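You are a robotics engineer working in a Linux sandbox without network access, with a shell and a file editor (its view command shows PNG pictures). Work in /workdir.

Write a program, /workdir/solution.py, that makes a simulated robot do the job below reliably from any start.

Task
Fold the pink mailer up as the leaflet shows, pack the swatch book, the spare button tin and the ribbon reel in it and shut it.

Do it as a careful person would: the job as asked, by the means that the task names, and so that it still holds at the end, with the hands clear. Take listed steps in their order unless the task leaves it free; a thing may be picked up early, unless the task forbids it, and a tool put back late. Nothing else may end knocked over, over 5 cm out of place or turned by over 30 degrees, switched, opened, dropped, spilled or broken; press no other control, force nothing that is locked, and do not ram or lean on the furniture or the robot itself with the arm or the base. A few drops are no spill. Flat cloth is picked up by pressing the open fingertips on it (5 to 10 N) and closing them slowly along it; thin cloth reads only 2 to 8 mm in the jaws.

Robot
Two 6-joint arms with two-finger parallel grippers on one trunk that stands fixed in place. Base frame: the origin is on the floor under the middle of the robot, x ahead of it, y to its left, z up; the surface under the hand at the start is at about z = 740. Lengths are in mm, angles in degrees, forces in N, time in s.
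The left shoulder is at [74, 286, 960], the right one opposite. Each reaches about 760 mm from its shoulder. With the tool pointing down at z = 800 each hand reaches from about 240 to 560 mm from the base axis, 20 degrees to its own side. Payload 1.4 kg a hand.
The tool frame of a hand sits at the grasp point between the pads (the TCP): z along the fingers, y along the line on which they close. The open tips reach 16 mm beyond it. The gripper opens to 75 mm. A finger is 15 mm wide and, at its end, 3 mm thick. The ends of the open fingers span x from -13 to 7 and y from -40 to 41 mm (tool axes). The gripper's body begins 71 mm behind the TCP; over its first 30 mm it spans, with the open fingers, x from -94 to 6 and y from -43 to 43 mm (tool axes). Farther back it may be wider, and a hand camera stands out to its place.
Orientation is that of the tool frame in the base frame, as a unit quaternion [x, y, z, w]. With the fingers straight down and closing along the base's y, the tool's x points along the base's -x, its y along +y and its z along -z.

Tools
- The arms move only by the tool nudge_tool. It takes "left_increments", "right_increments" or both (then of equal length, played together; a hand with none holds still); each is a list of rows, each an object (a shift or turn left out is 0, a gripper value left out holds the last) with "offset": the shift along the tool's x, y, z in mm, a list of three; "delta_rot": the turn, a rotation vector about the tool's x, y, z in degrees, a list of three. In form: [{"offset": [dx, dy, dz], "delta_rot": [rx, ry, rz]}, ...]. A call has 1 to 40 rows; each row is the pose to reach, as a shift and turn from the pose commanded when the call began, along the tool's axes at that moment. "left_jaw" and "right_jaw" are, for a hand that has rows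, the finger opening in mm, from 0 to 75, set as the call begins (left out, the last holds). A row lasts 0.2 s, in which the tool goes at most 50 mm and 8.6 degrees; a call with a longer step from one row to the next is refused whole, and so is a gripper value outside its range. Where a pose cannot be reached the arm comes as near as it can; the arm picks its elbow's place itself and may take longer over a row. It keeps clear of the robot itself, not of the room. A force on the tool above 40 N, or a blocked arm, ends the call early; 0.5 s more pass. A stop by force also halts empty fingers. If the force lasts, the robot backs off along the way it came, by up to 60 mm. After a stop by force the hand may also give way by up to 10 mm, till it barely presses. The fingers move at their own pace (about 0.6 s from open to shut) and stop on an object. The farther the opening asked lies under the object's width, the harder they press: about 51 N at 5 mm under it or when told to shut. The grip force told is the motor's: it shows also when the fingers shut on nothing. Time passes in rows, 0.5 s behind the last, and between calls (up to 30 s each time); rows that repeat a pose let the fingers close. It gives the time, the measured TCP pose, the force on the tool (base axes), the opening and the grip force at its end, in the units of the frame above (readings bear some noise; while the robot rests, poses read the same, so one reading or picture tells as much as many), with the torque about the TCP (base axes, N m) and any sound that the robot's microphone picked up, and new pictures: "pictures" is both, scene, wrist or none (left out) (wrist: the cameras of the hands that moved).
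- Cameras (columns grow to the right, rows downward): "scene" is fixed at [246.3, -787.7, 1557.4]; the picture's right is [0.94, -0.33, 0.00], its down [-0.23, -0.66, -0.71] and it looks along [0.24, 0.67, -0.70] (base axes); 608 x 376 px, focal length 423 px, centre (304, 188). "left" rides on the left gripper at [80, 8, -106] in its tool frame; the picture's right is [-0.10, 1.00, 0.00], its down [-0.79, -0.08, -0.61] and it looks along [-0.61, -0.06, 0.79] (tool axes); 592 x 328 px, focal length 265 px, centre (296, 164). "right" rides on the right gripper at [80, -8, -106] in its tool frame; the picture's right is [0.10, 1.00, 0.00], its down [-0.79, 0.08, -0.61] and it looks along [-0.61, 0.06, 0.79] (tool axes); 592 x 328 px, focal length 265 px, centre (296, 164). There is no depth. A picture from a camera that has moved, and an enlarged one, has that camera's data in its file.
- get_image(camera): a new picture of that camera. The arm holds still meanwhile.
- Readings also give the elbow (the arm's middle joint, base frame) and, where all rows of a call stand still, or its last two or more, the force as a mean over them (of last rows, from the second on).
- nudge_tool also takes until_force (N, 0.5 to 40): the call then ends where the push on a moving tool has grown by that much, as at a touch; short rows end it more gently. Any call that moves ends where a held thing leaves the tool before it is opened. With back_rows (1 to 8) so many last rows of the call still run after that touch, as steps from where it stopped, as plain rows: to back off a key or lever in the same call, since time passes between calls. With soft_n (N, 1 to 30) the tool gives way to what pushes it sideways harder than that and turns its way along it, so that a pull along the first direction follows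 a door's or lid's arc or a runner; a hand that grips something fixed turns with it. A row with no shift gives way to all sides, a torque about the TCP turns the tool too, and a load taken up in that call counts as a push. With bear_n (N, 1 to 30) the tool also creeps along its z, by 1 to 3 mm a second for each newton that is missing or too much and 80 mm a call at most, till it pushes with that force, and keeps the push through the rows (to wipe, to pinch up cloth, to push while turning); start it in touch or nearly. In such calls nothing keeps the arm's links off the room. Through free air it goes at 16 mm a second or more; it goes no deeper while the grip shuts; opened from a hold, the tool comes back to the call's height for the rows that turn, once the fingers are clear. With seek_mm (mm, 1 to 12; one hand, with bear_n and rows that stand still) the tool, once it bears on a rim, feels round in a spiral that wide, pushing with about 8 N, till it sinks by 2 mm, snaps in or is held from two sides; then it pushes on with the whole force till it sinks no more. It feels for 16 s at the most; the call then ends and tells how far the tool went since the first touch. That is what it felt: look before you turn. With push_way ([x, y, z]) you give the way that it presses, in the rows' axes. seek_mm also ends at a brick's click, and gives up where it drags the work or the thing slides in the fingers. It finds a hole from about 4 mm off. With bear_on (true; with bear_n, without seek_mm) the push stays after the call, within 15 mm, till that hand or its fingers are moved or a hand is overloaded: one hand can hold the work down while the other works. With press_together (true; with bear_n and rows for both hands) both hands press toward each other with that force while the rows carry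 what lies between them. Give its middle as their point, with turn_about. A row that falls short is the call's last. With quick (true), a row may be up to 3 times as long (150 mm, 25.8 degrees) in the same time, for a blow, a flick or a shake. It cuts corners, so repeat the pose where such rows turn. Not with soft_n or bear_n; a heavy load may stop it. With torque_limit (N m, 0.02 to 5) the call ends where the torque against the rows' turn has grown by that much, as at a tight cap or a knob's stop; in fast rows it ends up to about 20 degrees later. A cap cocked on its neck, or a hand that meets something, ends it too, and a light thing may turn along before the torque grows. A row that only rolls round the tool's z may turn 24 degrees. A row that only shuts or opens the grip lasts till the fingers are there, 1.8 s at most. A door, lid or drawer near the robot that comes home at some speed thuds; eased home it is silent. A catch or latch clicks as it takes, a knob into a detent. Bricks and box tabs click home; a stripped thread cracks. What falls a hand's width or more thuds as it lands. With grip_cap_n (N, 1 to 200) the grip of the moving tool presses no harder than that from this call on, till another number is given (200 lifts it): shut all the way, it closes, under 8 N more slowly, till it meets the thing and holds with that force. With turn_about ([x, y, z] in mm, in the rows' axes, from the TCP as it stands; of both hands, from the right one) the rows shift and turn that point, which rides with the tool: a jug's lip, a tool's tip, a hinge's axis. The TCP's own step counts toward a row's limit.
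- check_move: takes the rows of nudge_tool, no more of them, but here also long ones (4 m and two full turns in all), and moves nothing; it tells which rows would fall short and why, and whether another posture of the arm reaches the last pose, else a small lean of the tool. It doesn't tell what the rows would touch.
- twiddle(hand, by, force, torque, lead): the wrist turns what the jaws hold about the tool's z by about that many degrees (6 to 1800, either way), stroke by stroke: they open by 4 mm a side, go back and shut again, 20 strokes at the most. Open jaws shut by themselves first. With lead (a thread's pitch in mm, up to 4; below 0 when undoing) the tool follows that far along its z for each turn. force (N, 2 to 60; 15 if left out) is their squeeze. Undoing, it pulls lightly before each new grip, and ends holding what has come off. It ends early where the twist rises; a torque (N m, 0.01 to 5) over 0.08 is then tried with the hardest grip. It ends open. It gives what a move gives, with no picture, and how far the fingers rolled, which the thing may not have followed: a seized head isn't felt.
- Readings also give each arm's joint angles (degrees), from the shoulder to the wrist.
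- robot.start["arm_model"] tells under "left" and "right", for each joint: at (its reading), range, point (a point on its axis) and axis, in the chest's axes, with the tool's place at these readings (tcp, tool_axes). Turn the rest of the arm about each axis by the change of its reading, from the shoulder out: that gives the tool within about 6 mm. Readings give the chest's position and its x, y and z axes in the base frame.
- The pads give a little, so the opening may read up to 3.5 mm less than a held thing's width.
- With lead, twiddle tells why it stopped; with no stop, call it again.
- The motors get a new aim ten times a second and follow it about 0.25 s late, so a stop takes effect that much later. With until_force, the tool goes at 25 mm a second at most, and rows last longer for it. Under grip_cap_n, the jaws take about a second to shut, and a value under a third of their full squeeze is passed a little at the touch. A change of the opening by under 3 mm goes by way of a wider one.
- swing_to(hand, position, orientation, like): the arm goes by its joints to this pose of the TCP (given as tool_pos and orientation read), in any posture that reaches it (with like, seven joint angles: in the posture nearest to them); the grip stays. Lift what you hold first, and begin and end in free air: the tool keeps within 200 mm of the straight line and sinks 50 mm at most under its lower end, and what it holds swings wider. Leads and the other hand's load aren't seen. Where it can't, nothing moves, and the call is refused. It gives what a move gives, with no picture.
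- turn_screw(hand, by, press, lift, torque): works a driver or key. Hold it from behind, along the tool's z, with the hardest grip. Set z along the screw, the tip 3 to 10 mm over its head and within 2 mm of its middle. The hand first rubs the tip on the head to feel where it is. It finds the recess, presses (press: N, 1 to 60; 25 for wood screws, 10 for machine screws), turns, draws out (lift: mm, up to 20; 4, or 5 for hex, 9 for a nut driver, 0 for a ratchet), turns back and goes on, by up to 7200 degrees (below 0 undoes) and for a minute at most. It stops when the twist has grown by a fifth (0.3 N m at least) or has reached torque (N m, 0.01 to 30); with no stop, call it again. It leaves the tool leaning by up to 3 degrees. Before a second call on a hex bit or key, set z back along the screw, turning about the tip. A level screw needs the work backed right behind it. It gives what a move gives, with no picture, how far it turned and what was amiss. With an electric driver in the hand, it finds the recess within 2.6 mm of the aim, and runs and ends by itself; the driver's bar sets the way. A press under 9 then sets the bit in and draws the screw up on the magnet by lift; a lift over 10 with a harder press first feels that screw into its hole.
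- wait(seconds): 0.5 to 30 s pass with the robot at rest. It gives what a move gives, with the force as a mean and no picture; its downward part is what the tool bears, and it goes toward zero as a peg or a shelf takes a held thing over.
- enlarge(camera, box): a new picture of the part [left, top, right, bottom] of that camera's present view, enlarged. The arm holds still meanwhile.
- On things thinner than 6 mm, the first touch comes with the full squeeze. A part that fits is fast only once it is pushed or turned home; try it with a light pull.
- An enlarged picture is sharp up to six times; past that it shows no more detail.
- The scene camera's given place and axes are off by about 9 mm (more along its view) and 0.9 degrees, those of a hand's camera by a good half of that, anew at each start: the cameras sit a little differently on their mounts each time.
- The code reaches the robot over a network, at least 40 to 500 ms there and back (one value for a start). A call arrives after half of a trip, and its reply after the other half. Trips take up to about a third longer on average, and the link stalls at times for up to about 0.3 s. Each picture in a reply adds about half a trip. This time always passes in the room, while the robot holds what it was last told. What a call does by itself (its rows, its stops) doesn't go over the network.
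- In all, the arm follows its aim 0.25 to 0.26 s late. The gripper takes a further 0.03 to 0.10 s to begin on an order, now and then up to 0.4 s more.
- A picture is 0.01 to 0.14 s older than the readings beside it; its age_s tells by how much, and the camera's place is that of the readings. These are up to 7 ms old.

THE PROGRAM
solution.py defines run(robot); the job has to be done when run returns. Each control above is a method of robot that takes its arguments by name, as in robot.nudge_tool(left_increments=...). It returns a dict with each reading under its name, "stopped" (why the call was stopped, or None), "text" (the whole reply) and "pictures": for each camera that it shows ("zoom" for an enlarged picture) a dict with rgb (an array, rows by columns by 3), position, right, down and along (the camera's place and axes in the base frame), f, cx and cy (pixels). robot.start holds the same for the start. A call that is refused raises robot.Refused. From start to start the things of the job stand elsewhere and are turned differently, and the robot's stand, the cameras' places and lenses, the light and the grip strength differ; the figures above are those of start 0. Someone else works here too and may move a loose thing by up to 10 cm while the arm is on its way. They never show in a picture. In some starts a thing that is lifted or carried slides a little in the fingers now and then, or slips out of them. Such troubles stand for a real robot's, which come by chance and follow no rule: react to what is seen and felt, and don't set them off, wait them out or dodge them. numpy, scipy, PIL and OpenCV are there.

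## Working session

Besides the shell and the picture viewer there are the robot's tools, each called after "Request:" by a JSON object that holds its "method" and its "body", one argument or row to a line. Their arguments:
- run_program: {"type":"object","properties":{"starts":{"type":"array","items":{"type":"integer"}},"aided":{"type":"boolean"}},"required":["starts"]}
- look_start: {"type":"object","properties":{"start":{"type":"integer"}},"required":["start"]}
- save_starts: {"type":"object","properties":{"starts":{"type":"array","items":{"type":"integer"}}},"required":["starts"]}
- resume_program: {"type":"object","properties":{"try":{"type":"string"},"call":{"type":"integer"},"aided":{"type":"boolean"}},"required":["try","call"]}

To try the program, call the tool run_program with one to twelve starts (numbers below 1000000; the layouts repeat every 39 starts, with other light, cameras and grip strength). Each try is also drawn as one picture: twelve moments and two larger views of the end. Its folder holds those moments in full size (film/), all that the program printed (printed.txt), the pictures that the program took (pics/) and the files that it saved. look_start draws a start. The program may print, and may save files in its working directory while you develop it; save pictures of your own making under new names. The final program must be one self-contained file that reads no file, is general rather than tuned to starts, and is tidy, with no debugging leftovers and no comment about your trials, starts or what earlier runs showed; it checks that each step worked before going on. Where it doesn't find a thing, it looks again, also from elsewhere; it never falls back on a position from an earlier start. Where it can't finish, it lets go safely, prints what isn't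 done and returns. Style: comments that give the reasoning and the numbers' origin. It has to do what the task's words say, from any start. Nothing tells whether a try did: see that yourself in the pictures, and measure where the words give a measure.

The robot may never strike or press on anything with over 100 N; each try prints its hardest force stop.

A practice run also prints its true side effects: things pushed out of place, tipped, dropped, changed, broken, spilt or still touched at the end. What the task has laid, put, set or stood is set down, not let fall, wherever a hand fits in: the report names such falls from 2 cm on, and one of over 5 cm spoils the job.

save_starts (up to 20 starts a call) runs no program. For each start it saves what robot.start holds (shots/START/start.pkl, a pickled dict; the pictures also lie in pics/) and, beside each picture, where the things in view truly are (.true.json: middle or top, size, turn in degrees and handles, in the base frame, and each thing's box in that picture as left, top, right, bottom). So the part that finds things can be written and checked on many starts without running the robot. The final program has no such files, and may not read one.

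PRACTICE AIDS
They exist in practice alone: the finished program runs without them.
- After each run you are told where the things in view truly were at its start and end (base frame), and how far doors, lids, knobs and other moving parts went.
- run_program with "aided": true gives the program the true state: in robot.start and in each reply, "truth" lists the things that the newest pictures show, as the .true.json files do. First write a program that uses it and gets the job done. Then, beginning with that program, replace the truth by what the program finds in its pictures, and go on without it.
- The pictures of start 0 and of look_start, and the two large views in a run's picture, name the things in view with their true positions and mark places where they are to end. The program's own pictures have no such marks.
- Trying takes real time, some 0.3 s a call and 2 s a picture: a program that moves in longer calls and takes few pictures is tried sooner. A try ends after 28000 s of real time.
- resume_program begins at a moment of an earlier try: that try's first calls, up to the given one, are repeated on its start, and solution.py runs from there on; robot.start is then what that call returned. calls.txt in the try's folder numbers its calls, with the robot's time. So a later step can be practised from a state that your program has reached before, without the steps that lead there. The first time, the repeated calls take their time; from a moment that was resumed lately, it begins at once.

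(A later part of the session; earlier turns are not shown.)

```bash
cd /workdir; cat src/f_ops.py
```

```text
# ---------------------------------------------------------------- handling the card

FLIP_Y = np.diag([1., -1, 1, 1])
FLIP_X = np.diag([-1., 1, 1, 1])


class Place:
    """A frame in which hand poses and forces are written. It may be mirrored, for the other side or hand."""

    def __init__(self, frame):
        self.frame = frame
        self.flip = FLIP_Y if np.linalg.det(frame) < 0 else np.eye(4)

    def __call__(self, tip, yaw=0, lean=(0, 0), finger=(0, 0)):
        """As hand_pose, but at yaw 0 the camera is on the -y side."""
        return self.frame @ hand_pose(tip, yaw + 90, lean, finger) @ self.flip

    def turned(self, tip, axes, finger):
        axes = axes @ rot([0, 0, 90]) @ DOWN
        return self.frame @ pose(axes, np.asarray(tip, float) - axes @ [*finger, TIP]) @ self.flip

    def force(self, *force):
        return self.frame[:3, :3] @ np.array(force, float)

    def tip(self, arm, finger=(0, 0)):
        return apply(inverse(self.frame) @ arm.pose @ self.flip, [*finger, TIP])


def point_on(name, angles, out, along, off):
    """A point `out` from a panel's hinge, at `along` on it, and `off` the card to the inside."""
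    panel = PANELS[name]
    flat = panel.pivot + out * np.cross(EZ, panel.axis) + along * np.abs(panel.axis) + off * EZ
    return apply(panel_frames(angles)[name], flat)


def normal_of(name, angles):
    return panel_frames(angles)[name][:3, 2]


class Folder(Looker):
    def hold(self, arm, at, spot, yaw, lean, force=14):
        """Press the card to the table with the shut fingers."""
        self.move(arm, at((*spot, 10), yaw, lean), jaw=0)
        self.move(arm, at((*spot, 1.5), yaw, lean), step=7, push=(0, 0, -force))

    def let_up(self, arm, height=20):
        """Take the push off before moving on, or the fingers would drag the card along."""
        self.move(arm, shifted(arm.target, 8 * EZ), step=10)
        self.move(arm, shifted(arm.target, (height - 8) * EZ))

    def scoop(self, arm, at):
        """Work the outer finger under a flat flap. `at` has its origin on the edge, x pointing away from the card."""
        def hand(x, z, axes):
            return at.turned((x, 0, z), axes, (-6.5, -35))

        upright = rot([0, 6, 0])
        self.move(arm, hand(8, 20, upright), jaw=70)
        self.move(arm, hand(6, -1, upright), step=5, push=at.force(0, 0, -1.5))
        self.move(arm, (hand(-1, -1, upright), at.force(-3, 0, -1)), (hand(-1, 18, upright), at.force(-3, 0, 0.7)),
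                  (hand(-1, 1, upright), at.force(-3, 0, 0)), step=3.5)
        corner = rot([0, 5, 0]) @ rot([-1, 0, 0]) @ rot([0, 0, 4])
        self.move(arm, hand(4, 2, upright), (hand(4, -1, corner), at.force(0, 0, -1.5)), step=5)
        self.move(arm, hand(-1, -1, corner), step=4, push=at.force(-4, 0, -1))
        spun = rot([18, 0, 0]) @ corner
        turned = rot([0, 0, -14]) @ spun
        laid = rot([0, 37, 0]) @ turned
        self.move(arm, *(hand(-1, 14, axes) for axes in (corner, spun, turned, laid)), step=4, turn=4,
                  push=at.force(-4, 0, 0.7))
        self.move(arm, hand(-17, 14, laid), step=5, push=at.force(-1, 0, 0.5))

    def edge(self, arm, x, y, facing):
        """The place for scooping at this point of the outline; the left hand works as the right one's mirror."""
        return Place(self.box @ pose(rot([0, 0, facing]), (x, y, 0)) @ (FLIP_Y if arm is self.left else np.eye(4)))

    def raise_back(self):
        at, left, right = Place(self.box), self.left, self.right
        self.swing(right, at((0, -25, 70), -90, (0, -55)))
        self.hold(right, at, (0, -25), -90, (0, -55), 20)
        edge = self.edge(left, -20, 305.6, 90)
        self.swing(left, edge.turned((8, 0, 80), rot([0, 6, 0]), (-6.5, -35)))
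        self.scoop(left, edge)
        self.see((0, 150, 30), 300)

        def arc(angle, out=228):
            return at(point_on("back", {"back": angle}, out, -20, -1.5), -90,
                      (np.interp(angle, [5, 30], [-10, -25]), np.interp(angle, [5, 30], [42, 30])), (0, 35))

        self.move(left, *((arc(angle), 1.2 * at.force(*normal_of("back", {"back": angle})))
                          for angle in range(10, 131, 10)), step=14)
        self.see((0, 50, 100), 300)
        self.move(left, *(arc(angle) for angle in range(120, 59, -10)), arc(50, 240), arc(48, 275), step=20)
        self.see((0, 100, 100), 300)

    def crease_back(self):
        at, left, right = Place(self.box), self.left, self.right
        self.let_up(right, 12)
        self.hold(right, at, (0, -50), -90, (0, -55))

        def nose(angle, out, lean, force=0):
            angles = {"back": angle}
            return (at(point_on("back", angles, out, 0, -4), -90, (np.interp(out, [80, 220], [-12, -28]), lean)),
                    force * at.force(*normal_of("back", angles)))

        self.move(left, nose(45, 265, 38), jaw=0)
        self.move(left, nose(45, 215, 42), nose(70, 205, 42), nose(85, 160, 42, 0.4), nose(95, 110, 38, 1),
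                  nose(110, 70, 30, 2), nose(125, 60, 22, 3), nose(137, 60, 15, 3), step=12)
        self.see((0, 0, 60), 300)
        last = nose(147, 60, 15, 8)
        self.move(left, last, step=4)
        self.see((0, 0, 60), 300)
        self.press_on(left, last[0], 14)
        self.see((0, 0, 60), 300)
        self.move(left, nose(125, 62, 22), nose(100, 70, 35), nose(70, 85, 52), step=12)
        self.see((0, 0, 60), 300)

    def on_lid(self, angle, out=225):
        return Place(self.box)(point_on("back", {"back": angle}, out, -20, 4), -90, (-30, 5))

    def tilt_up(self):
        at, left, right = Place(self.box), self.left, self.right
        self.let_up(right)
        self.move(right, at((40, -150, 60), -90, (0, -50)))
        self.move(left, at((-20, 150, 200), -90, (-30, 30)), self.on_lid(68, 285), self.on_lid(100, 285), self.on_lid(100))
        self.move(left, *(self.on_lid(angle) for angle in (90, 80, 70, 60, 52, 46)), step=14)
        self.see((0, 0, 60), 300)

    def raise_front(self):
        left, right = self.left, self.right

        def hand(angle, tilt=0, out=50):
            frame = turn_about(PANELS["back"].pivot, (-tilt, 0, 0))
            tip = point_on("front", {"front": angle}, out, 22 + (50 - out) / 2, 0)
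            return Place(self.box).turned(apply(frame, tip),
                                          rot([90 - angle - tilt, 0, 0]) @ rot([0, -25, 0]) @ rot([0, 0, -90]), (0, 0))

        self.move(right, hand(10, 20, 95), jaw=75)
        self.move(right, hand(10, 20), step=12)
        self.grip(right, 0)
        self.see((0, 0, 60), 300)
        self.move(left, self.on_lid(60), self.on_lid(70, 285))
        self.move(right, hand(25, 10), hand(45, 1), step=8, turn=4)
        self.box = box_pose(395, 90, -5)
        self.move(right, hand(60, 1), step=10)
        self.move(right, *(hand(angle) for angle in range(75, 106, 15)), turn=5, push=(0, 0, -3))
        self.see((0, 0, 60), 300)
        self.move(right, *(hand(angle) for angle in (90, 70, 52)))
        self.grip(right, 30)
        self.move(right, hand(52, 0, 100))
        self.see((0, 0, 60), 300)

    def crease_front(self):
        at, left, right = Place(self.box), self.left, self.right

        def nose(angle, force=0, out=56):
            angles = {"front": angle}
            return (at(point_on("front", angles, out, -30, -4), -90, (0, -50)),
                    force * at.force(*normal_of("front", angles)))

        self.move(right, nose(30, 0, 100), jaw=0)
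        self.move(left, self.on_lid(95, 280), at((-55, 20, 110), -90, (-10, 0)))
        self.hold(left, at, (-55, 30), -90, (-10, 0), 18)
        self.see((0, 0, 60), 300)
        self.move(right, nose(30), nose(45), nose(60, 1), nose(80, 2), nose(95, 3), step=8)
        self.see((0, -50, 30))
        self.move(right, nose(110, 3), nose(125, 3), nose(137, 3), step=8)
        self.see((0, -50, 30))
        self.move(right, nose(158, 13, 54), step=4)
        self.see((0, -50, 30))
        self.move(right, nose(125), nose(100), nose(70, 0, 70), step=12)
        self.see((0, -50, 30))

    def side(self, arm):
        """The mailer's frame, mirrored for the left hand so that +x is always the hand's own side."""
        return Place(self.box @ (FLIP_X if arm is self.left else np.eye(4)))

    def handle(self, arm, up=0):
        return self.side(arm)((48, -56.5, 50 + up), 90, (33, 0))

    def take_handle(self, arm):
        self.move(arm, self.handle(arm, 45), jaw=45)
        self.move(arm, self.handle(arm), step=10)
        self.grip(arm, 0)
        arm.anchor = self.handle(arm)

    def bring_round(self):
        at, left, right = Place(self.box), self.left, self.right
        self.move(right, at((-30, -160, 90), -90, (0, -40)))
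        self.park(right)
        self.let_up(left, 90)
        self.take_handle(left)
        for place in ((385, 150, -20), (370, 185, -45), (375, 150, -70), (380, 70, -90), (378, 0, -90)):
            self.box = box_pose(*place)
            self.move(left, self.handle(left, 1), step=15, turn=4)
        left.anchor = self.handle(left)
        self.press_handle(left)
        self.look()

    def fold_back_ear(self, arm):
        at = self.side(arm)

        def nose(angle, force=0, out=34):
            angles = {"back": 87, "back ear R": angle}
            return (at(point_on("back ear R", angles, out, 76, -4), -22, (46, np.interp(angle, [0, 80], [-15, -25]))),
                    force * at.force(*normal_of("back ear R", angles)))

        self.swing(arm, at((190, 40, 90), -22, (46, -15)))
        self.move(arm, at((170, 88, 24), -22, (46, -15)), jaw=0)
        self.move(arm, at((125, 90, 20), -22, (46, -15)), step=12)
        self.move(arm, nose(0, 1), nose(20, 2.5), nose(40, 2.5), nose(60, 2.5), nose(80, 2.5), nose(95, 2.5), step=7)
        self.move(arm, nose(70), nose(45), at((175, 40, 50), -22, (46, -20)), at((200, 0, 70), 35, (46, -20)), step=14)

        def shove(angle, force=0, out=41):
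            angles = {"back": np.interp(angle, [60, 175], [80, 58]), "back ear R": angle}
            return (at(point_on("back ear R", angles, out, 84, -5), 90, (46, -22)),
                    force * at.force(*normal_of("back ear R", angles)))

        self.move(arm, at((175, 45, 50), 90, (46, -22)), shove(25, 0, 48), step=14)
        self.move(arm, shove(50), shove(70, 1), *(shove(angle, 2.2) for angle in (90, 110, 130, 150)), shove(175, 2.5), step=7)
        self.see((90, 0, 30), 150)
        self.move(arm, *(shove(angle) for angle in (150, 120, 90, 60)), at((165, 10, 60), 90, (40, -10)), step=12)

    def fold_front_ear(self, arm):
        at = self.side(arm)

        def nose(angle, force=0, out=38):
            angles = {"front": 90, "front ear R": angle}
            return (at(point_on("front ear R", angles, out, -98.5, -4), 95, (32, 12)),
                    force * at.force(*normal_of("front ear R", angles)))

        self.move(arm, at((175, -60, 70), 95, (32, 12)), at((165, -85, 50), 95, (32, 12)), nose(-30, 0, 45))
        self.move(arm, nose(0, 1), *(nose(angle, 2) for angle in range(20, 161, 20)), step=7)
        self.see((90, 0, 30), 150)
        self.move(arm, *(nose(angle) for angle in (130, 100, 60)), at((160, -30, 90), 95, (32, 12)), step=12)

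    def draw_lid(self, arm):
        at = self.side(arm)

        def hook(angle, x, force=0):
            angles = {"back": angle}
            return (at(point_on("back", angles, 135, x, -4), -60, (50, -5)), force * at.force(*normal_of("back", angles)))

        self.move(arm, at((185, -20, 100), 0, (40, 0)), hook(80, 175), hook(57, 170), hook(57, 125))
        self.move(arm, hook(75, 125), hook(95, 125, 0.5), step=12)
        self.see((90, 0, 30), 150)
        self.move(arm, hook(78, 125), hook(76, 175), step=8)
        self.see((90, 0, 30), 150)

    def under_flap(self, arm, outer, top, out, lean, jaw=0, force=0):
        at, angles = self.side(arm), {"outer R": outer, "top R": top}
        return (at(point_on("top R", angles, out, -22, -2), 0, (lean, -18), (0, jaw / 2 + 2)),
                force * at.force(*normal_of("top R", angles)))

    def start_side(self, arm):
        at, other = self.side(arm), self.left if arm is self.right else self.right
        self.move(arm, at((230, -20, 80), 0, (50, 0)), at((275, -28, 12), 0, (52, -8)), jaw=0)
        self.move(other, other.anchor, shifted(other.anchor, 32 * EZ), step=8)
        self.move(arm, at((226, -28, 8), 0, (52, -8)), step=10)
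        self.move(other, other.anchor, step=8)
        self.press_handle(other)
        self.move(arm, *(self.under_flap(arm, angle, 0, 58, 50, 0, 1.3) for angle in (15, 30, 45, 55)), step=10)
        self.see((90, 0, 30), 200)
        self.move(arm, *(self.under_flap(arm, angle, 0, out, 50) for angle, out in ((35, 58), (20, 62), (15, 105))), step=14)
        self.move(arm, at((270, -35, 130), 0, (45, 0)))
        self.see((90, 0, 30), 200)

    def roll_side(self, arm):
        at = self.side(arm)

        def nose(*values):
            return self.under_flap(arm, *values)

        self.move(arm, at((270, -35, 130), 0, (45, 0)), nose(12, 0, 105, 50), nose(12, 0, 58, 50), jaw=0)
        self.move(arm, *(nose(angle, 0, 58, 50, 0, 1) for angle in (30, 45, 60)), step=10)
        self.move(arm, nose(60, 0, 58, 45, 52, 1), jaw=52, step=12)
        self.move(arm, nose(75, 0, 56, 40, 52, 1), nose(90, 5, 54, 35, 52, 1.5), step=10)
        self.see((90, 0, 30), 200)
        self.move(arm, nose(90, 25, 52, 28, 52, 3), nose(90, 50, 50, 18, 52, 3), step=8)
        self.see((90, 0, 30), 200)
        self.move(arm, nose(90, 75, 46, 6, 52, 3), nose(90, 95, 45, 0, 52, 3), step=8)
        self.see((90, 0, 30), 200)
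        self.roll_down(arm)

    def roll_down(self, arm):
        at = self.side(arm)

        def fork(x, z, jaw, force=0):
            return at((x, -22, z), 0, (0, -18), (0, -jaw / 2)), (0, 0, -force)

        self.move(arm, fork(97, 62, 52, 3), fork(95, 54, 52, 3), step=6)
        for jaw, z, force in ((42, 48, 3), (33, 43, 3), (24, 40, 3), (15, 38, 3)):
            self.move(arm, fork(95, z, jaw, force), jaw=jaw, step=6)
            self.see((90, 0, 30), 200)
        self.sounds.clear()
        for jaw in (8.8, 8.3, 9.4, 8.0):
            self.move(arm, fork(95, 40, jaw), jaw=jaw, rest=2)
            for z, force in ((34, 3), (26, 6), (20, 9)):
                self.move(arm, fork(95, z, jaw, force), step=4)
                if self.clicks() >= 2:
                    break
            self.see((90, 0, 30), 200)
            self.move(arm, shifted(arm.pose, 2 * EZ), step=6)
            self.grip(arm, 24 if self.clicks() >= 2 else 13)
            if self.clicks() >= 2:
                break
            self.move(arm, fork(97, 42, 13), step=8)
        self.move(arm, fork(102, 105, 24))
        self.see((90, 0, 30), 200)

    def clicks(self):
        return " ".join(self.sounds).count("click")

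    def press_handle(self, arm):
        self.move(arm, arm.anchor, push=(0, 0, -12), step=7)

    def swap_hold(self, arm):
        other = self.left if arm is self.right else self.right
        self.move(arm, self.side(arm)((110, -70, 130), 90, (33, 0)))
        self.take_handle(arm)
        self.move(other, other.anchor, step=7)
        self.grip(other, 45)
        self.move(other, self.handle(other, 45), self.side(other)((130, -70, 130), 70, (35, 0)))
        self.press_handle(arm)
        self.look()

    def fold_sides(self):
        left, right = self.left, self.right
        self.fold_back_ear(right)
        self.fold_front_ear(right)
        self.swap_hold(right)
        self.ckpt("swap1")
        self.fold_back_ear(left)
        self.fold_front_ear(left)
        self.start_side(left)
        self.look()
        self.draw_lid(left)
        self.roll_side(left)
        self.swap_hold(left)
        self.ckpt("swap2")
        self.start_side(right)
        self.look()
        self.roll_side(right)
        self.ckpt("tray")

    def drop_handle(self, arm):
        self.move(arm, arm.anchor, step=7)
        self.grip(arm, 45)
        self.move(arm, self.handle(arm, 45), self.side(arm)((130, -70, 130), 70, (35, 0)))

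    def fold_wing(self, arm):
        at = self.side(arm)

        def nose(angle, force=0, out=54):
            angles = {"back": 83.5, "lid": np.interp(angle, [0, 20, 60, 100], [0, 10, 4, 0]), "wing R": angle}
            lean = np.interp(angle, [0, 70, 172], [55, 52, 36]), np.interp(angle, [0, 70, 172], [0, -22, -48])
            return (at(point_on("wing R", angles, out, 190, -4), 45, lean),
                    force * at.force(*normal_of("wing R", angles)))

        self.move(arm, at((185, 20, 135), 45, (55, 0)), at((175, 90, 132), 45, (55, 0)), nose(-15), jaw=0)
        self.move(arm, nose(0, 1), nose(20, 3), nose(40, 3), step=7)
        self.see((60, 50, 100), 200)
        self.move(arm, *(nose(angle, 2) for angle in range(60, 161, 20)), nose(175, 2.5), step=8)
        self.see((60, 50, 100), 200)
        self.move(arm, *(nose(angle) for angle in (150, 120, 90, 65)), at((160, 0, 140), 45, (52, -22)), step=12)
        self.see((60, 50, 100), 200)

    def slide_to(self, arm, *places):
        for place in places:
            self.box = box_pose(*place)
            self.move(arm, self.handle(arm, 1), step=15, turn=4)
        arm.anchor = self.handle(arm)
        self.press_handle(arm)
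        self.look()

    def fold_tuck(self, arm):
        at = self.side(arm)

        def hand(angle, out=30, force=0):
            angles = {"back": 83.5, "tuck": angle}
            return (at.turned(point_on("tuck", angles, out, 25 + (out - 30) * 0.7, 0),
                              rot([angle - 6.5, 0, 0]) @ rot([0, 35, 0]) @ rot([0, 0, 90]), (0, 0)),
                    at.force(0, force, 0))

        self.move(arm, at((170, 30, 230), 90, (40, 0)), hand(0, 78), jaw=45)
        self.move(arm, hand(0), step=10)
        self.grip(arm, 0)
        self.see((0, 50, 150), 200)
        self.move(arm, hand(20, 30, 2), hand(40, 30, 2), turn=4)
        self.see((0, 50, 150), 200)
        self.move(arm, *(hand(angle, 30, 1.3) for angle in (60, 80, 96)), turn=4)
        self.see((0, 50, 150), 200)
        self.move(arm, hand(75), hand(50))
        self.grip(arm, 30)
        self.move(arm, hand(50, 90))
        self.see((0, 50, 150), 200)

    def shut_lid(self, arm):
        other = self.left if arm is self.right else self.right
        at = self.side(arm)
        self.move(other, self.side(other)((100, -10, 110), 0, (28, -15)), jaw=0)
        self.move(other, self.side(other)((90.5, -5, 82), 0, (28, -15)))
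        self.move(other, self.side(other)((90.5, -5, 74.6), 0, (28, -15)), step=5, push=(0, 0, -12))

        def fork(rise, up=0, along=0, across=0, lean=None):
            back = np.interp(rise, [75, 96.5], [91, 83.5])
            angles = {"back": back, "lid": 180 - back - rise}
            axes = rot([82 - rise if lean is None else lean, 0, 0]) @ rot([0, 20, 0])
            tip = point_on("lid", angles, 85, 0, -1.4) + up * axes[:, 2]
            return (at.turned(tip, axes @ rot([0, 0, 90]), (0, -22)),
                    at.force(*panel_frames(angles)["lid"][:3, :3] @ [0, -along, across]))

        self.move(arm, fork(96.5, 75), jaw=44)
        self.move(arm, fork(96.5, 45), fork(92, 15, 2.5), fork(85, 0, 3.3), step=7)
        self.see((0, 0, 120), 200)
        self.move(arm, *(fork(rise, 0, 3, 2.5) for rise in (75, 65)), turn=3)
        self.see((0, 0, 120), 200)
        self.move(arm, *(fork(rise, 0, 2.5, 1.5) for rise in (55, 45, 38)), turn=3)
        self.see((0, 0, 120), 200)
        self.move(arm, *(fork(rise, 0, 2.5, 1.5) for rise in (32, 27)), turn=2)
        self.see((0, 0, 120), 200)
        self.move(arm, fork(23, 0, 1, 2, 42), fork(17, 0, 0, 2.5, 28), step=5, turn=3)
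        self.see((0, 0, 120), 200)
        self.move(arm, fork(8, 0, 0, 3, 20), fork(-2, 0, 0, 7, 15), step=5)
        self.see((0, 0, 120), 200)
        self.move(arm, fork(3, 0, 0, 0, 15), fork(3, 60, 0, 0, 15), step=10)
        self.let_up(other, 40)
        self.see((0, 0, 120), 200)
```

```bash
cd /workdir; cat src/e3_things.py src/g_items.py src/h_push.py
```

```text
# ---------------------------------------------------------------- finding the table and the three things

THICKNESS = 16                              # of all three things


def lying(x, y, yaw=0):
    return pose(rot([0, 0, yaw]), [x, y, TABLE])


def ramp(value, low, high):
    return np.clip((value - low) / (high - low), 0, 1).astype(np.float32)


def disc(radius):
    return cv2.getStructuringElement(cv2.MORPH_ELLIPSE, (2 * round(radius) + 1,) * 2)


def classify(view):
    """For each pixel how much it looks like wood, dark, red and pale, judged against the table's own colour."""
    if view.classes is None:
        zone = GRID[30:130, 45:285]
        wood = view.sample(view.evidence(), zone) < -0.9
        usual = np.median(view.sample(view.rgb, zone)[wood], axis=0) if wood.sum() > 50 else np.array([175, 140, 100])
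        red, green, blue = np.log((view.rgb + 8) / (usual + 8)).transpose(2, 0, 1)
        # Against the wood, red - green and blue - green are 0.12 and 0.32 on the card, 0.6 and 0.4 on the reel,
        # -0.13 and 0.2 on the tin and on the book. Shadows leave both near 0.
        reddish, grey = ramp(red - green, 0.25, 0.42), ramp(blue - red, 0.1, 0.25)
        view.classes = {
            "wood": ramp(red - green, -0.07, -0.04) * ramp(np.abs(blue - green), 0.13, 0.08) * ramp(green, -0.9, -0.7),
            "dark": np.maximum(ramp(red, -1.1, -1.5), ramp(red, -0.4, -0.7) * grey) * (1 - reddish),
            "red": reddish,
            "pale": grey * ramp(green, -0.4, -0.15) * ramp(pinkness(view.rgb), 0.06, 0.03)}
    return view.classes


def from_above(views, kind, grid):
    """For each point of a level grid the share of the views in which it looks like this."""
    total, count = 0, 1e-6
    for view in views:
        # A view from straight above counts most: it is the sharpest and has the least in the way.
        weight = (view.sample(view.open, grid) > 0.99) * unit(view.camera[:3, 3] - grid)[..., 2] ** 3
        total += weight * view.sample(classify(view)[kind], grid)
        count += weight
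    return (total / count).astype(np.float32)


def free_table(views, box):
    """For each cell of GRID how many mm it lies inside the table's free part (outside: below 0).

    The flat blank and anything as small as the three things count as free.
    """
    table = (cv2.blur(from_above(views, "wood", GRID), (3, 3)) > 0.45).astype(np.uint8)
    table = cv2.morphologyEx(table, cv2.MORPH_OPEN, disc(1)) | (panel_at(apply(inverse(box), GRID)) > 0)
    table = cv2.morphologyEx(np.pad(table, 12), cv2.MORPH_CLOSE, disc(11))[12:-12, 12:-12]
    table = cv2.morphologyEx(table, cv2.MORPH_OPEN, disc(5))
    labels = cv2.connectedComponents(table, connectivity=4)[1]
    table = (labels == np.bincount(labels[table > 0]).argmax()).astype(np.uint8)
    return CELL * (cv2.distanceTransform(table, cv2.DIST_L2, 5) - cv2.distanceTransform(1 - table, cv2.DIST_L2, 5))


def look_up(table, points):
    """A map on GRID at these points."""
    cells = np.clip(np.round((points[..., :2] - GRID[0, 0, :2]) / CELL), 0, np.array(table.shape) - 1).astype(int)
    return table[cells[..., 0], cells[..., 1]]


class Thing:
    def __init__(self, name, colour, length, width):
        self.name, self.colour, self.length, self.width = name, colour, length, width
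        self.round = length == width
        self.place = None                   # its frame on the table, x along its length
        self.arm = None                     # the arm on whose side it lies

    def gap(self, points, place=None):
        """How far these points lie outside its outline, seen from above; inside it is below 0."""
        local = np.abs(apply(inverse(self.place if place is None else place), points)[..., :2])
        if self.round:
            return np.linalg.norm(local, axis=-1) - self.width / 2
        beyond = local - [self.length / 2, self.width / 2]
        return np.linalg.norm(np.maximum(beyond, 0), axis=-1) + np.minimum(beyond.max(-1), 0)

    def match(self, views, grid, allowed, yaws, rim):
        """Its best place on this grid and a score up to 1: its colour inside the outline, none in a rim round it."""
        cell = grid[1, 0, 0] - grid[0, 0, 0]
        # Where both its top and its foot fall on its colour is where it stands; the tin's side mirrors the table.
        # Closing fills in the lettering.
        colour = np.min([cv2.morphologyEx(from_above(views, self.colour, grid + height * EZ), cv2.MORPH_CLOSE, disc(14 / cell))
                         for height in ((THICKNESS,) if self.colour == "pale" else (0, THICKNESS))], axis=0)
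        size = int((math.hypot(self.length, self.width) / 2 + rim) / cell) + 1
        patch = np.stack(np.mgrid[-size:size + 1, -size:size + 1, :1], -1)[:, :, 0] * cell
        best = -2, None
        for yaw in (0,) if self.round else yaws:
            gap = self.gap(patch, lying(0, 0, yaw))
            inside = ramp(gap, cell / 2, -cell / 2)
            around = ramp(gap, rim + cell / 2, rim - cell / 2) - inside
            scores = np.where(allowed, cv2.filter2D(colour, -1, inside / inside.sum() - around / around.sum()), -1)
            _, score, _, (column, row) = cv2.minMaxLoc(scores)
            if score > best[0]:
                near = (scores > score - 0.02) & (np.linalg.norm(grid - grid[row, column], axis=-1) < 10)
                best = score, lying(*grid[near].mean(0)[:2], yaw)
        return best[1], best[0]

    def search(self, views, table):
        return self.match(views, GRID, (table > 22) & (GRID[..., 0] < 700), range(0, 180, 10), 20)

    def refine(self, views, near, reach=25):
        span = np.arange(-reach - 65., reach + 66)
        grid = np.stack(np.meshgrid(span + near[0, 3], span + near[1, 3], near[2, 3], indexing="ij"), -1)[:, :, 0]
        return self.match(views, grid, np.linalg.norm(grid - near[:3, 3], axis=-1) < reach,
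                          rotvec(near)[2] + np.arange(-16, 17, 2), 8)


def make_things():
    return [Thing("swatch book", "dark", 85, 52), Thing("ribbon reel", "red", 48, 48),
            Thing("spare button tin", "pale", 46, 46)]


# ---------------------------------------------------------------- the three things

# Where each thing goes on the mailer's floor: x, the y at which it is lowered and that to which it is slid, and
# the lean that keeps the gripper's body off the upright lid. The fingers need 51 mm to a side wall, the tuck
# flap 5 mm behind the front wall.
BERTHS = {"swatch book": (-30, 3, 3, 20), "ribbon reel": (30, 20, 29, 32), "spare button tin": (30, -25, -17, 16)}
ASIDE = {1: (300, 520), -1: (320, -440)}    # beyond all that the blank and the hands sweep while they fold


def grasp_of(yaw, lean):
    """The hand in a thing's frame. It leans to its camera's side only, so that both fingertips stay level."""
    return hand_pose((0, 0, 3 + lean / 10), yaw, (-lean * cosd(yaw), -lean * sind(yaw)))


class Packer(Folder):
    def find_things(self, views):
        self.table, self.things = free_table(views, self.box), make_things()
        for thing in self.things:
            place, score = thing.search(views, self.table)
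            thing.place = thing.refine(views, place)[0] if score > 0.5 else None
        for thing in self.things:
            if thing.place is None:
                self.seek(thing, self.arms.values())
            thing.arm = self.left if thing.place[1, 3] > 0 else self.right

    def seek(self, thing, arms):
        """Look for a thing all over the table."""
        for arm in arms:
            self.grip(arm, 75)
            views = self.survey(arm)
            place, score = thing.search(views, self.table)
            if score > 0.5:
                thing.place = thing.refine(views, place)[0]
                return
        raise Trouble(f"the {thing.name} was not found")

    def clearance(self, hand):
        """How far the hand stays from the mailer and from the leaflet, which leans back by 30 degrees."""
        balls = apply(hand, HAND_BALLS[:, :3])
        frames = placed_panels(self.box, self.angles)[RIM_PANEL - 1]
        rim = np.einsum("nij,nj->ni", frames[:, :3, :3], RIM) + frames[:, :3, 3]
        feet = balls - 0.45 * (balls[:, 2:] - TABLE) * EX
        room = np.where(feet[:, 0] > 450, look_up(self.table, feet), 99)
        return (np.minimum(room, np.linalg.norm(balls[:, None] - rim, axis=2).min(1)) - HAND_BALLS[:, 3]).min()

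    def best_grasp(self, thing, place, leans):
        """The grasp that leaves the most room to the arm and the fingers, and its merit (below 0: none will do)."""
        others = [other for other in self.things if other is not thing]
        prints = np.array([[x, y * (thing.width / 2 + 11), TIP] for x in (-20, -7, 6) for y in (-1, 1)])

        def merit(yaw, lean):
            hand = place @ grasp_of(yaw, lean)
            fingers = apply(hand, prints)
            free = min([other.gap(fingers).min() for other in others] + [self.clearance(hand), 15])
            room = min([thing.arm.room(shifted(hand, up * EZ)) for up in (0, 35, 70)] + [12])
            on_card = panel_at(apply(inverse(self.box), fingers)).any() and not self.angles
            return min(free + 3, 2 * room - 4) + 0.3 * (free + room) - lean / 5 - 4 * on_card

        best = max((merit(yaw, lean), yaw, lean) for yaw in range(0, 360, 15 if thing.round else 180) for lean in leans)
        return grasp_of(*best[1:]), best[0]

    def holds(self, thing):
        return abs(thing.arm.opening - thing.width + 1) < 5

    def take(self, thing, leans):
        """Pick a thing up, after a look from above and one from close by, since it may have been moved meanwhile."""
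        arm = thing.arm
        for _ in range(8):
            grasp, _ = self.best_grasp(thing, thing.place, leans)
            self.swing(arm, shifted(thing.place @ grasp, 70 * EZ), jaws={arm: 75}, rest=2)
            views = [self.picture(arm)]
            place, score = thing.refine(views, thing.place)
            if score > 0.6 and distance(place, thing.place)[0] < 15:
                thing.place = place
                self.move(arm, shifted(place @ grasp, 24 * EZ), rest=2)
                views.append(self.picture(arm))
                place, score = thing.refine(views[1:], thing.place)
                if score > 0.5 and distance(place, thing.place)[0] < 10:
                    thing.place = thing.refine(views, thing.place)[0]
                    hand = thing.place @ grasp
                    self.move(arm, shifted(hand, 20 * EZ), hand, jaw=thing.width + 20, step=6)
                    if arm.pose[2, 3] < hand[2, 3] + 7:
                        self.grip(arm, 0, grip_cap_n=25)
                        self.move(arm, shifted(hand, 24 * EZ), step=10)
                        if self.holds(thing):
                            return grasp
                    self.move(arm, arm.target, jaw=75, grip_cap_n=200)
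            self.find_again(thing)
        raise Trouble(f"the {thing.name} could not be picked up")

    def find_again(self, thing):
        arm = thing.arm
        self.rise(arm, 130)
        self.grip(arm, 75, grip_cap_n=200)
        views = [self.picture(arm)]
        place, score = thing.search(views, np.where(np.linalg.norm(GRID - arm.tip, axis=-1) < 300, self.table, 0))
        if score > 0.6:
            thing.place = thing.refine(views, place)[0]
        else:
            self.seek(thing, [arm])

    def free_spot(self, thing):
        """The place nearest to the side of the table where a thing has room and can be taken up again for packing."""
        arm, size = thing.arm, math.hypot(thing.length, thing.width) / 2 if not thing.round else thing.width / 2
        room = np.min([other.gap(GRID) - 22 for other in self.things if other is not thing] + [self.table], axis=0)
        card = (panel_at(apply(inverse(self.box), GRID)) == 0).astype(np.uint8)
        room = np.minimum(room, CELL * cv2.distanceTransform(card, cv2.DIST_L2, 5) - 10)
        far = np.linalg.norm(GRID[..., :2] - ASIDE[arm.side], axis=-1) + 20 * np.maximum(size + 15 - room, 0)
        return GRID.reshape(-1, 3)[far.argmin(), :2]

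    def set_aside(self, thing):
        arm, lean = thing.arm, BERTHS[thing.name][3]
        for _ in range(4):
            grasp = self.take(thing, (0, 12, 24, 36))
            spot = self.free_spot(thing)

            def merit(place):
                room = min(arm.room(between(thing.place, place, share) @ grasp) for share in (0.35, 0.7, 1))
                later = 0 if thing.round else min(self.best_grasp(thing, place, (lean,))[1], 15)
                return 3 * min(room, 8) + later - distance(place, thing.place)[1] / 50

            goal = max((lying(*spot, yaw) for yaw in range(0, 360, 15)), key=merit)
            self.move(arm, shifted(goal @ grasp, 24 * EZ))
            if self.holds(thing):
                self.move(arm, goal @ grasp, step=7)
                self.grip(arm, thing.width + 18, grip_cap_n=200)
                self.rise(arm, 70)
                thing.place = goal
                return
            self.find_again(thing)
        raise Trouble(f"the {thing.name} could not be moved out of the way")

    def clear_table(self):
        """The things lie where the flat blank has to go, so they are put by the table's sides first."""
        for thing in sorted(self.things, key=lambda thing: -abs(thing.place[1, 3])):
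            x, y = thing.place[:2, 3] - ASIDE[thing.arm.side]
            clear = y * thing.arm.side > (-75 if thing.round else -20) and x < 110
            if not clear or self.best_grasp(thing, thing.place, BERTHS[thing.name][3:])[1] < 8:
                self.set_aside(thing)
                self.park(thing.arm)


# ---------------------------------------------------------------- pushing the flat blank into place

# The first folds need both the front wall and the far end of the lid in reach, and the blank clear of the stand.
FIRST_PLACE, FIRST_SLACK = np.array([412, 120, -9]), np.array([14, 28, 5])
STROKE_STEP, STROKE_STEPS = 18, 12


def place_of(box):
    return np.array([box[0, 3], box[1, 3], rotvec(box)[2]])


def moved(places, points):
    """Points of the blank (as complex numbers) when it lies at these places (x, y, yaw)."""
    return places[..., 0] + 1j * places[..., 1] + points * np.exp(1j * np.radians(places[..., 2]))


def plane(points):
    return np.stack([points.real, points.imag, np.full(points.shape, TABLE)], -1)


def make_strokes():
    """Pushes square to the blank's straight edges: the finger's path, and the blank's shift and turn on the way.

    A sheet that is pushed at r from the middle of its area turns by (r x f) / c^2 for each mm that it goes,
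    where c is the mean distance of its area from that middle.
    """
    area = (np.argwhere(PANEL_MAP > 0) - 640) @ [0.5, 0.5j]
    middle = area.mean()
    spread = np.abs(area - middle).mean()
    contacts, fingers, shifts, turns = [], [], [], []
    for point, out in zip(RIM[:, :2] @ [1, 1j], RIM_OUT[:, :2] @ [1, 1j]):
        card = panel_at(plane(point + out * np.array([-2 - 13j, -2 + 13j, 3 - 17j, 3 + 17j, 3, 26 - 17j, 26 + 17j]))) > 0
        if card[:2].all() and not card[2:].any() and all(abs(point - other) > 26 for other in contacts):
            contacts.append(point)
            spin = ((point - middle).conjugate() * -out).imag / spread ** 2 + 1e-9
            pole = middle - 1j * out / spin
            turn = np.exp(1j * np.sign(spin) * STROKE_STEP * np.arange(STROKE_STEPS + 1) / abs(point - pole))
            fingers.append(np.r_[point + 16 * out, pole + (point + 5 * out - pole) * turn[1:]])
            shifts.append(pole * (1 - turn[1:]))
            turns.append(np.angle(turn[1:], deg=True))
    return np.array(fingers), np.array(shifts), np.array(turns)


class PushPlanner:
    """Searches for the fewest strokes of one finger that bring the blank to its first place."""

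    def __init__(self, table, things):
        self.fingers, self.shifts, self.turns = make_strokes()
        loose = np.min([thing.gap(GRID) for thing in things], axis=0)
        far = GRID[..., 0] > 300            # nearer than this, what is not table is the air beyond its edge
        room = np.minimum(np.minimum(np.where(far, table, 99), loose + 8), GRID[..., 0] - 128)
        self.low = np.array([250, -200, -180])
        self.cell = np.array([8, 8, 3])
        places = np.stack(np.mgrid[250:600:8, -200:400:8, -180:180:3], -1)
        self.room = np.full(places.shape[:-1], 99.)
        for point in OUTLINE[::6, :2] @ [1, 1j]:
            self.room = np.minimum(self.room, look_up(room, plane(moved(places, point))))
        # A hand gets its fingertips down to the table within 585 mm of its shoulder, leaning by 30 degrees at most.
        self.reach = {side: (np.hypot(GRID[..., 0] - 60, GRID[..., 1] - 300 * side) < 585) & (GRID[..., 0] > 245)
                      & (side * GRID[..., 1] > -130) & (table > np.where(far, 55, 14)) & (loose > 35)
                      for side in SIDES.values()}

    def cells(self, places):
        places = np.concatenate([places[..., :2], wrap(places[..., 2:])], -1)
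        cells = np.clip(np.round((places - self.low) / self.cell), 0, np.array(self.room.shape) - 1).astype(int)
        return np.ravel_multi_index(np.moveaxis(cells, -1, 0), self.room.shape)

    @staticmethod
    def off(places):
        """How far places are from the first place, in units of its slack."""
        gap = places - FIRST_PLACE
        return np.abs(np.concatenate([gap[..., :2], wrap(gap[..., 2:])], -1)) / FIRST_SLACK

    def first_stroke(self, place):
        """The first stroke of the best plan: the side of the hand, the finger's path and where the blank ends."""
        least = min(self.room.flat[self.cells(place)] - 4, 14)
        places, costs, firsts, best = place[None], np.zeros(1), None, (np.inf, None)
        reached = np.full(self.room.size, np.inf)
        for _ in range(14):
            here = places[:, None, None]
            shift = moved(here, self.shifts)
            after = np.stack([shift.real, shift.imag, here[..., 2] + self.turns], -1)
            cells, fingers = self.cells(after), plane(moved(here, self.fingers))
            room = self.room.flat[cells]
            hands = {side: np.logical_and.accumulate(look_up(reach, fingers), -1)[..., 1:]
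                     for side, reach in self.reach.items()}
            allowed = np.logical_and.accumulate(room > least, -1) & (hands[1] | hands[-1])
            cost = costs[:, None, None] + 1 + np.cumsum(0.02 + 0.012 * np.maximum(30 - room, 0), -1)
            chosen = np.argwhere(allowed & (cost < reached[cells]))
            if firsts is None:
                start = hands, fingers[0], after[0]
            firsts = chosen[:, 1:] if firsts is None else firsts[chosen[:, 0]]
            places, costs, cells = (table[tuple(chosen.T)] for table in (after, cost, cells))
            off = self.off(places)
            final = np.where(off.max(1) < 0.6, costs + off.max(1), np.inf)
            if len(final) and final.min() < best[0]:
                best = final.min(), firsts[final.argmin()]
            if not len(final) or best[0] < costs.min() + 1:
                break
            # Keep the most promising plans, but only one in each neighbourhood, so that detours stay among them.
            order = np.argsort(costs + np.linalg.norm(off * FIRST_SLACK / [90, 90, 22], axis=1))
            order = order[np.sort(np.unique(np.round(places[order] / [24, 24, 7]) @ [1, 1e2, 1e4], return_index=True)[1])]
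            places, costs, firsts = (table[order[:1200]] for table in (places, costs, firsts))
            reached[cells[order[:1200]]] = costs
        if best[1] is None:
            raise Trouble("there is no room to push the mailer to where it can be folded")
        (hands, fingers, after), (contact, last) = start, best[1]
        path = fingers[contact, :last + 2]
        side = max((side for side in hands if hands[side][0, contact, last]), key=lambda side: side * path[:, 1].mean())
        return side, path, after[contact, last]


class Pusher(Packer):
    def stroke(self, arm, path):
        """Slide the shut fingertips along the table; 3 N keep them down although the arm's height is 2 mm in doubt."""
        x, y = path[:, :2].mean(0) - [60, 300 * arm.side]
        bearing, inward = math.degrees(math.atan2(y, x)), -unit([x, y])

        def merit(choice):
            hands = [hand_pose(point, *choice) for point in (path[0], path[len(path) // 2], path[-1])]
            room = min(arm.room(shifted(hand, up * EZ)) for hand in hands for up in (0, 45))
            return min(room, 12) - np.linalg.norm(choice[1]) / 8 - abs(choice[0] - bearing) / 100

        style = max(((bearing + turn, lean * inward) for turn in (-90, -45, 0, 45, 90) for lean in (-10, 0, 12, 22, 32)),
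                    key=merit)
        hands = [hand_pose(point, *style) for point in path]
        ways = unit(np.diff(path, axis=0))
        self.swing(arm, shifted(hands[0], 45 * EZ), jaws={arm: 0})
        self.move(arm, shifted(hands[0], 10 * EZ))
        self.move(arm, (hands[0], -3 * EZ), *((hand, way - 3 * EZ) for hand, way in zip(hands[1:], ways)),
                  (shifted(hands[-1], 3 * EZ - 7 * ways[-1]), 0 * EZ), shifted(hands[-1], 22 * EZ - 9 * ways[-1]), step=9)
        self.rise(arm, 45)

    def watch(self, arm):
        self.swing(arm, hand_pose([330, 300 * arm.side, 940], -55 * arm.side), jaws={arm: 75}, rest=2)

    def find_flat(self):
        """Both hands watch the flat blank from its sides."""
        views = [self.picture(arm) for arm in self.arms.values()]
        fit = Fit(views, match_blank(views)[0], {}, {"box": (15, 5), "camera": (0.2, 1)}, (14, 8, 4, 3, 3))
        if fit.met.sum() < 200 or fit.share < 0.7:
            raise Trouble("the mailer does not lie flat where the hands can see it")
        self.box = fit.box

    def push_into_place(self):
        planner = PushPlanner(self.table, self.things)
        for arm in self.arms.values():
            self.watch(arm)
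        for _ in range(30):
            self.find_flat()
            if planner.off(place_of(self.box)).max() < 1:
                return
            side, path, self.expected = planner.first_stroke(place_of(self.box))
            arm = self.left if side > 0 else self.right
            self.stroke(arm, path)
            self.watch(arm)
        raise Trouble("the mailer could not be pushed to where it can be folded")
```

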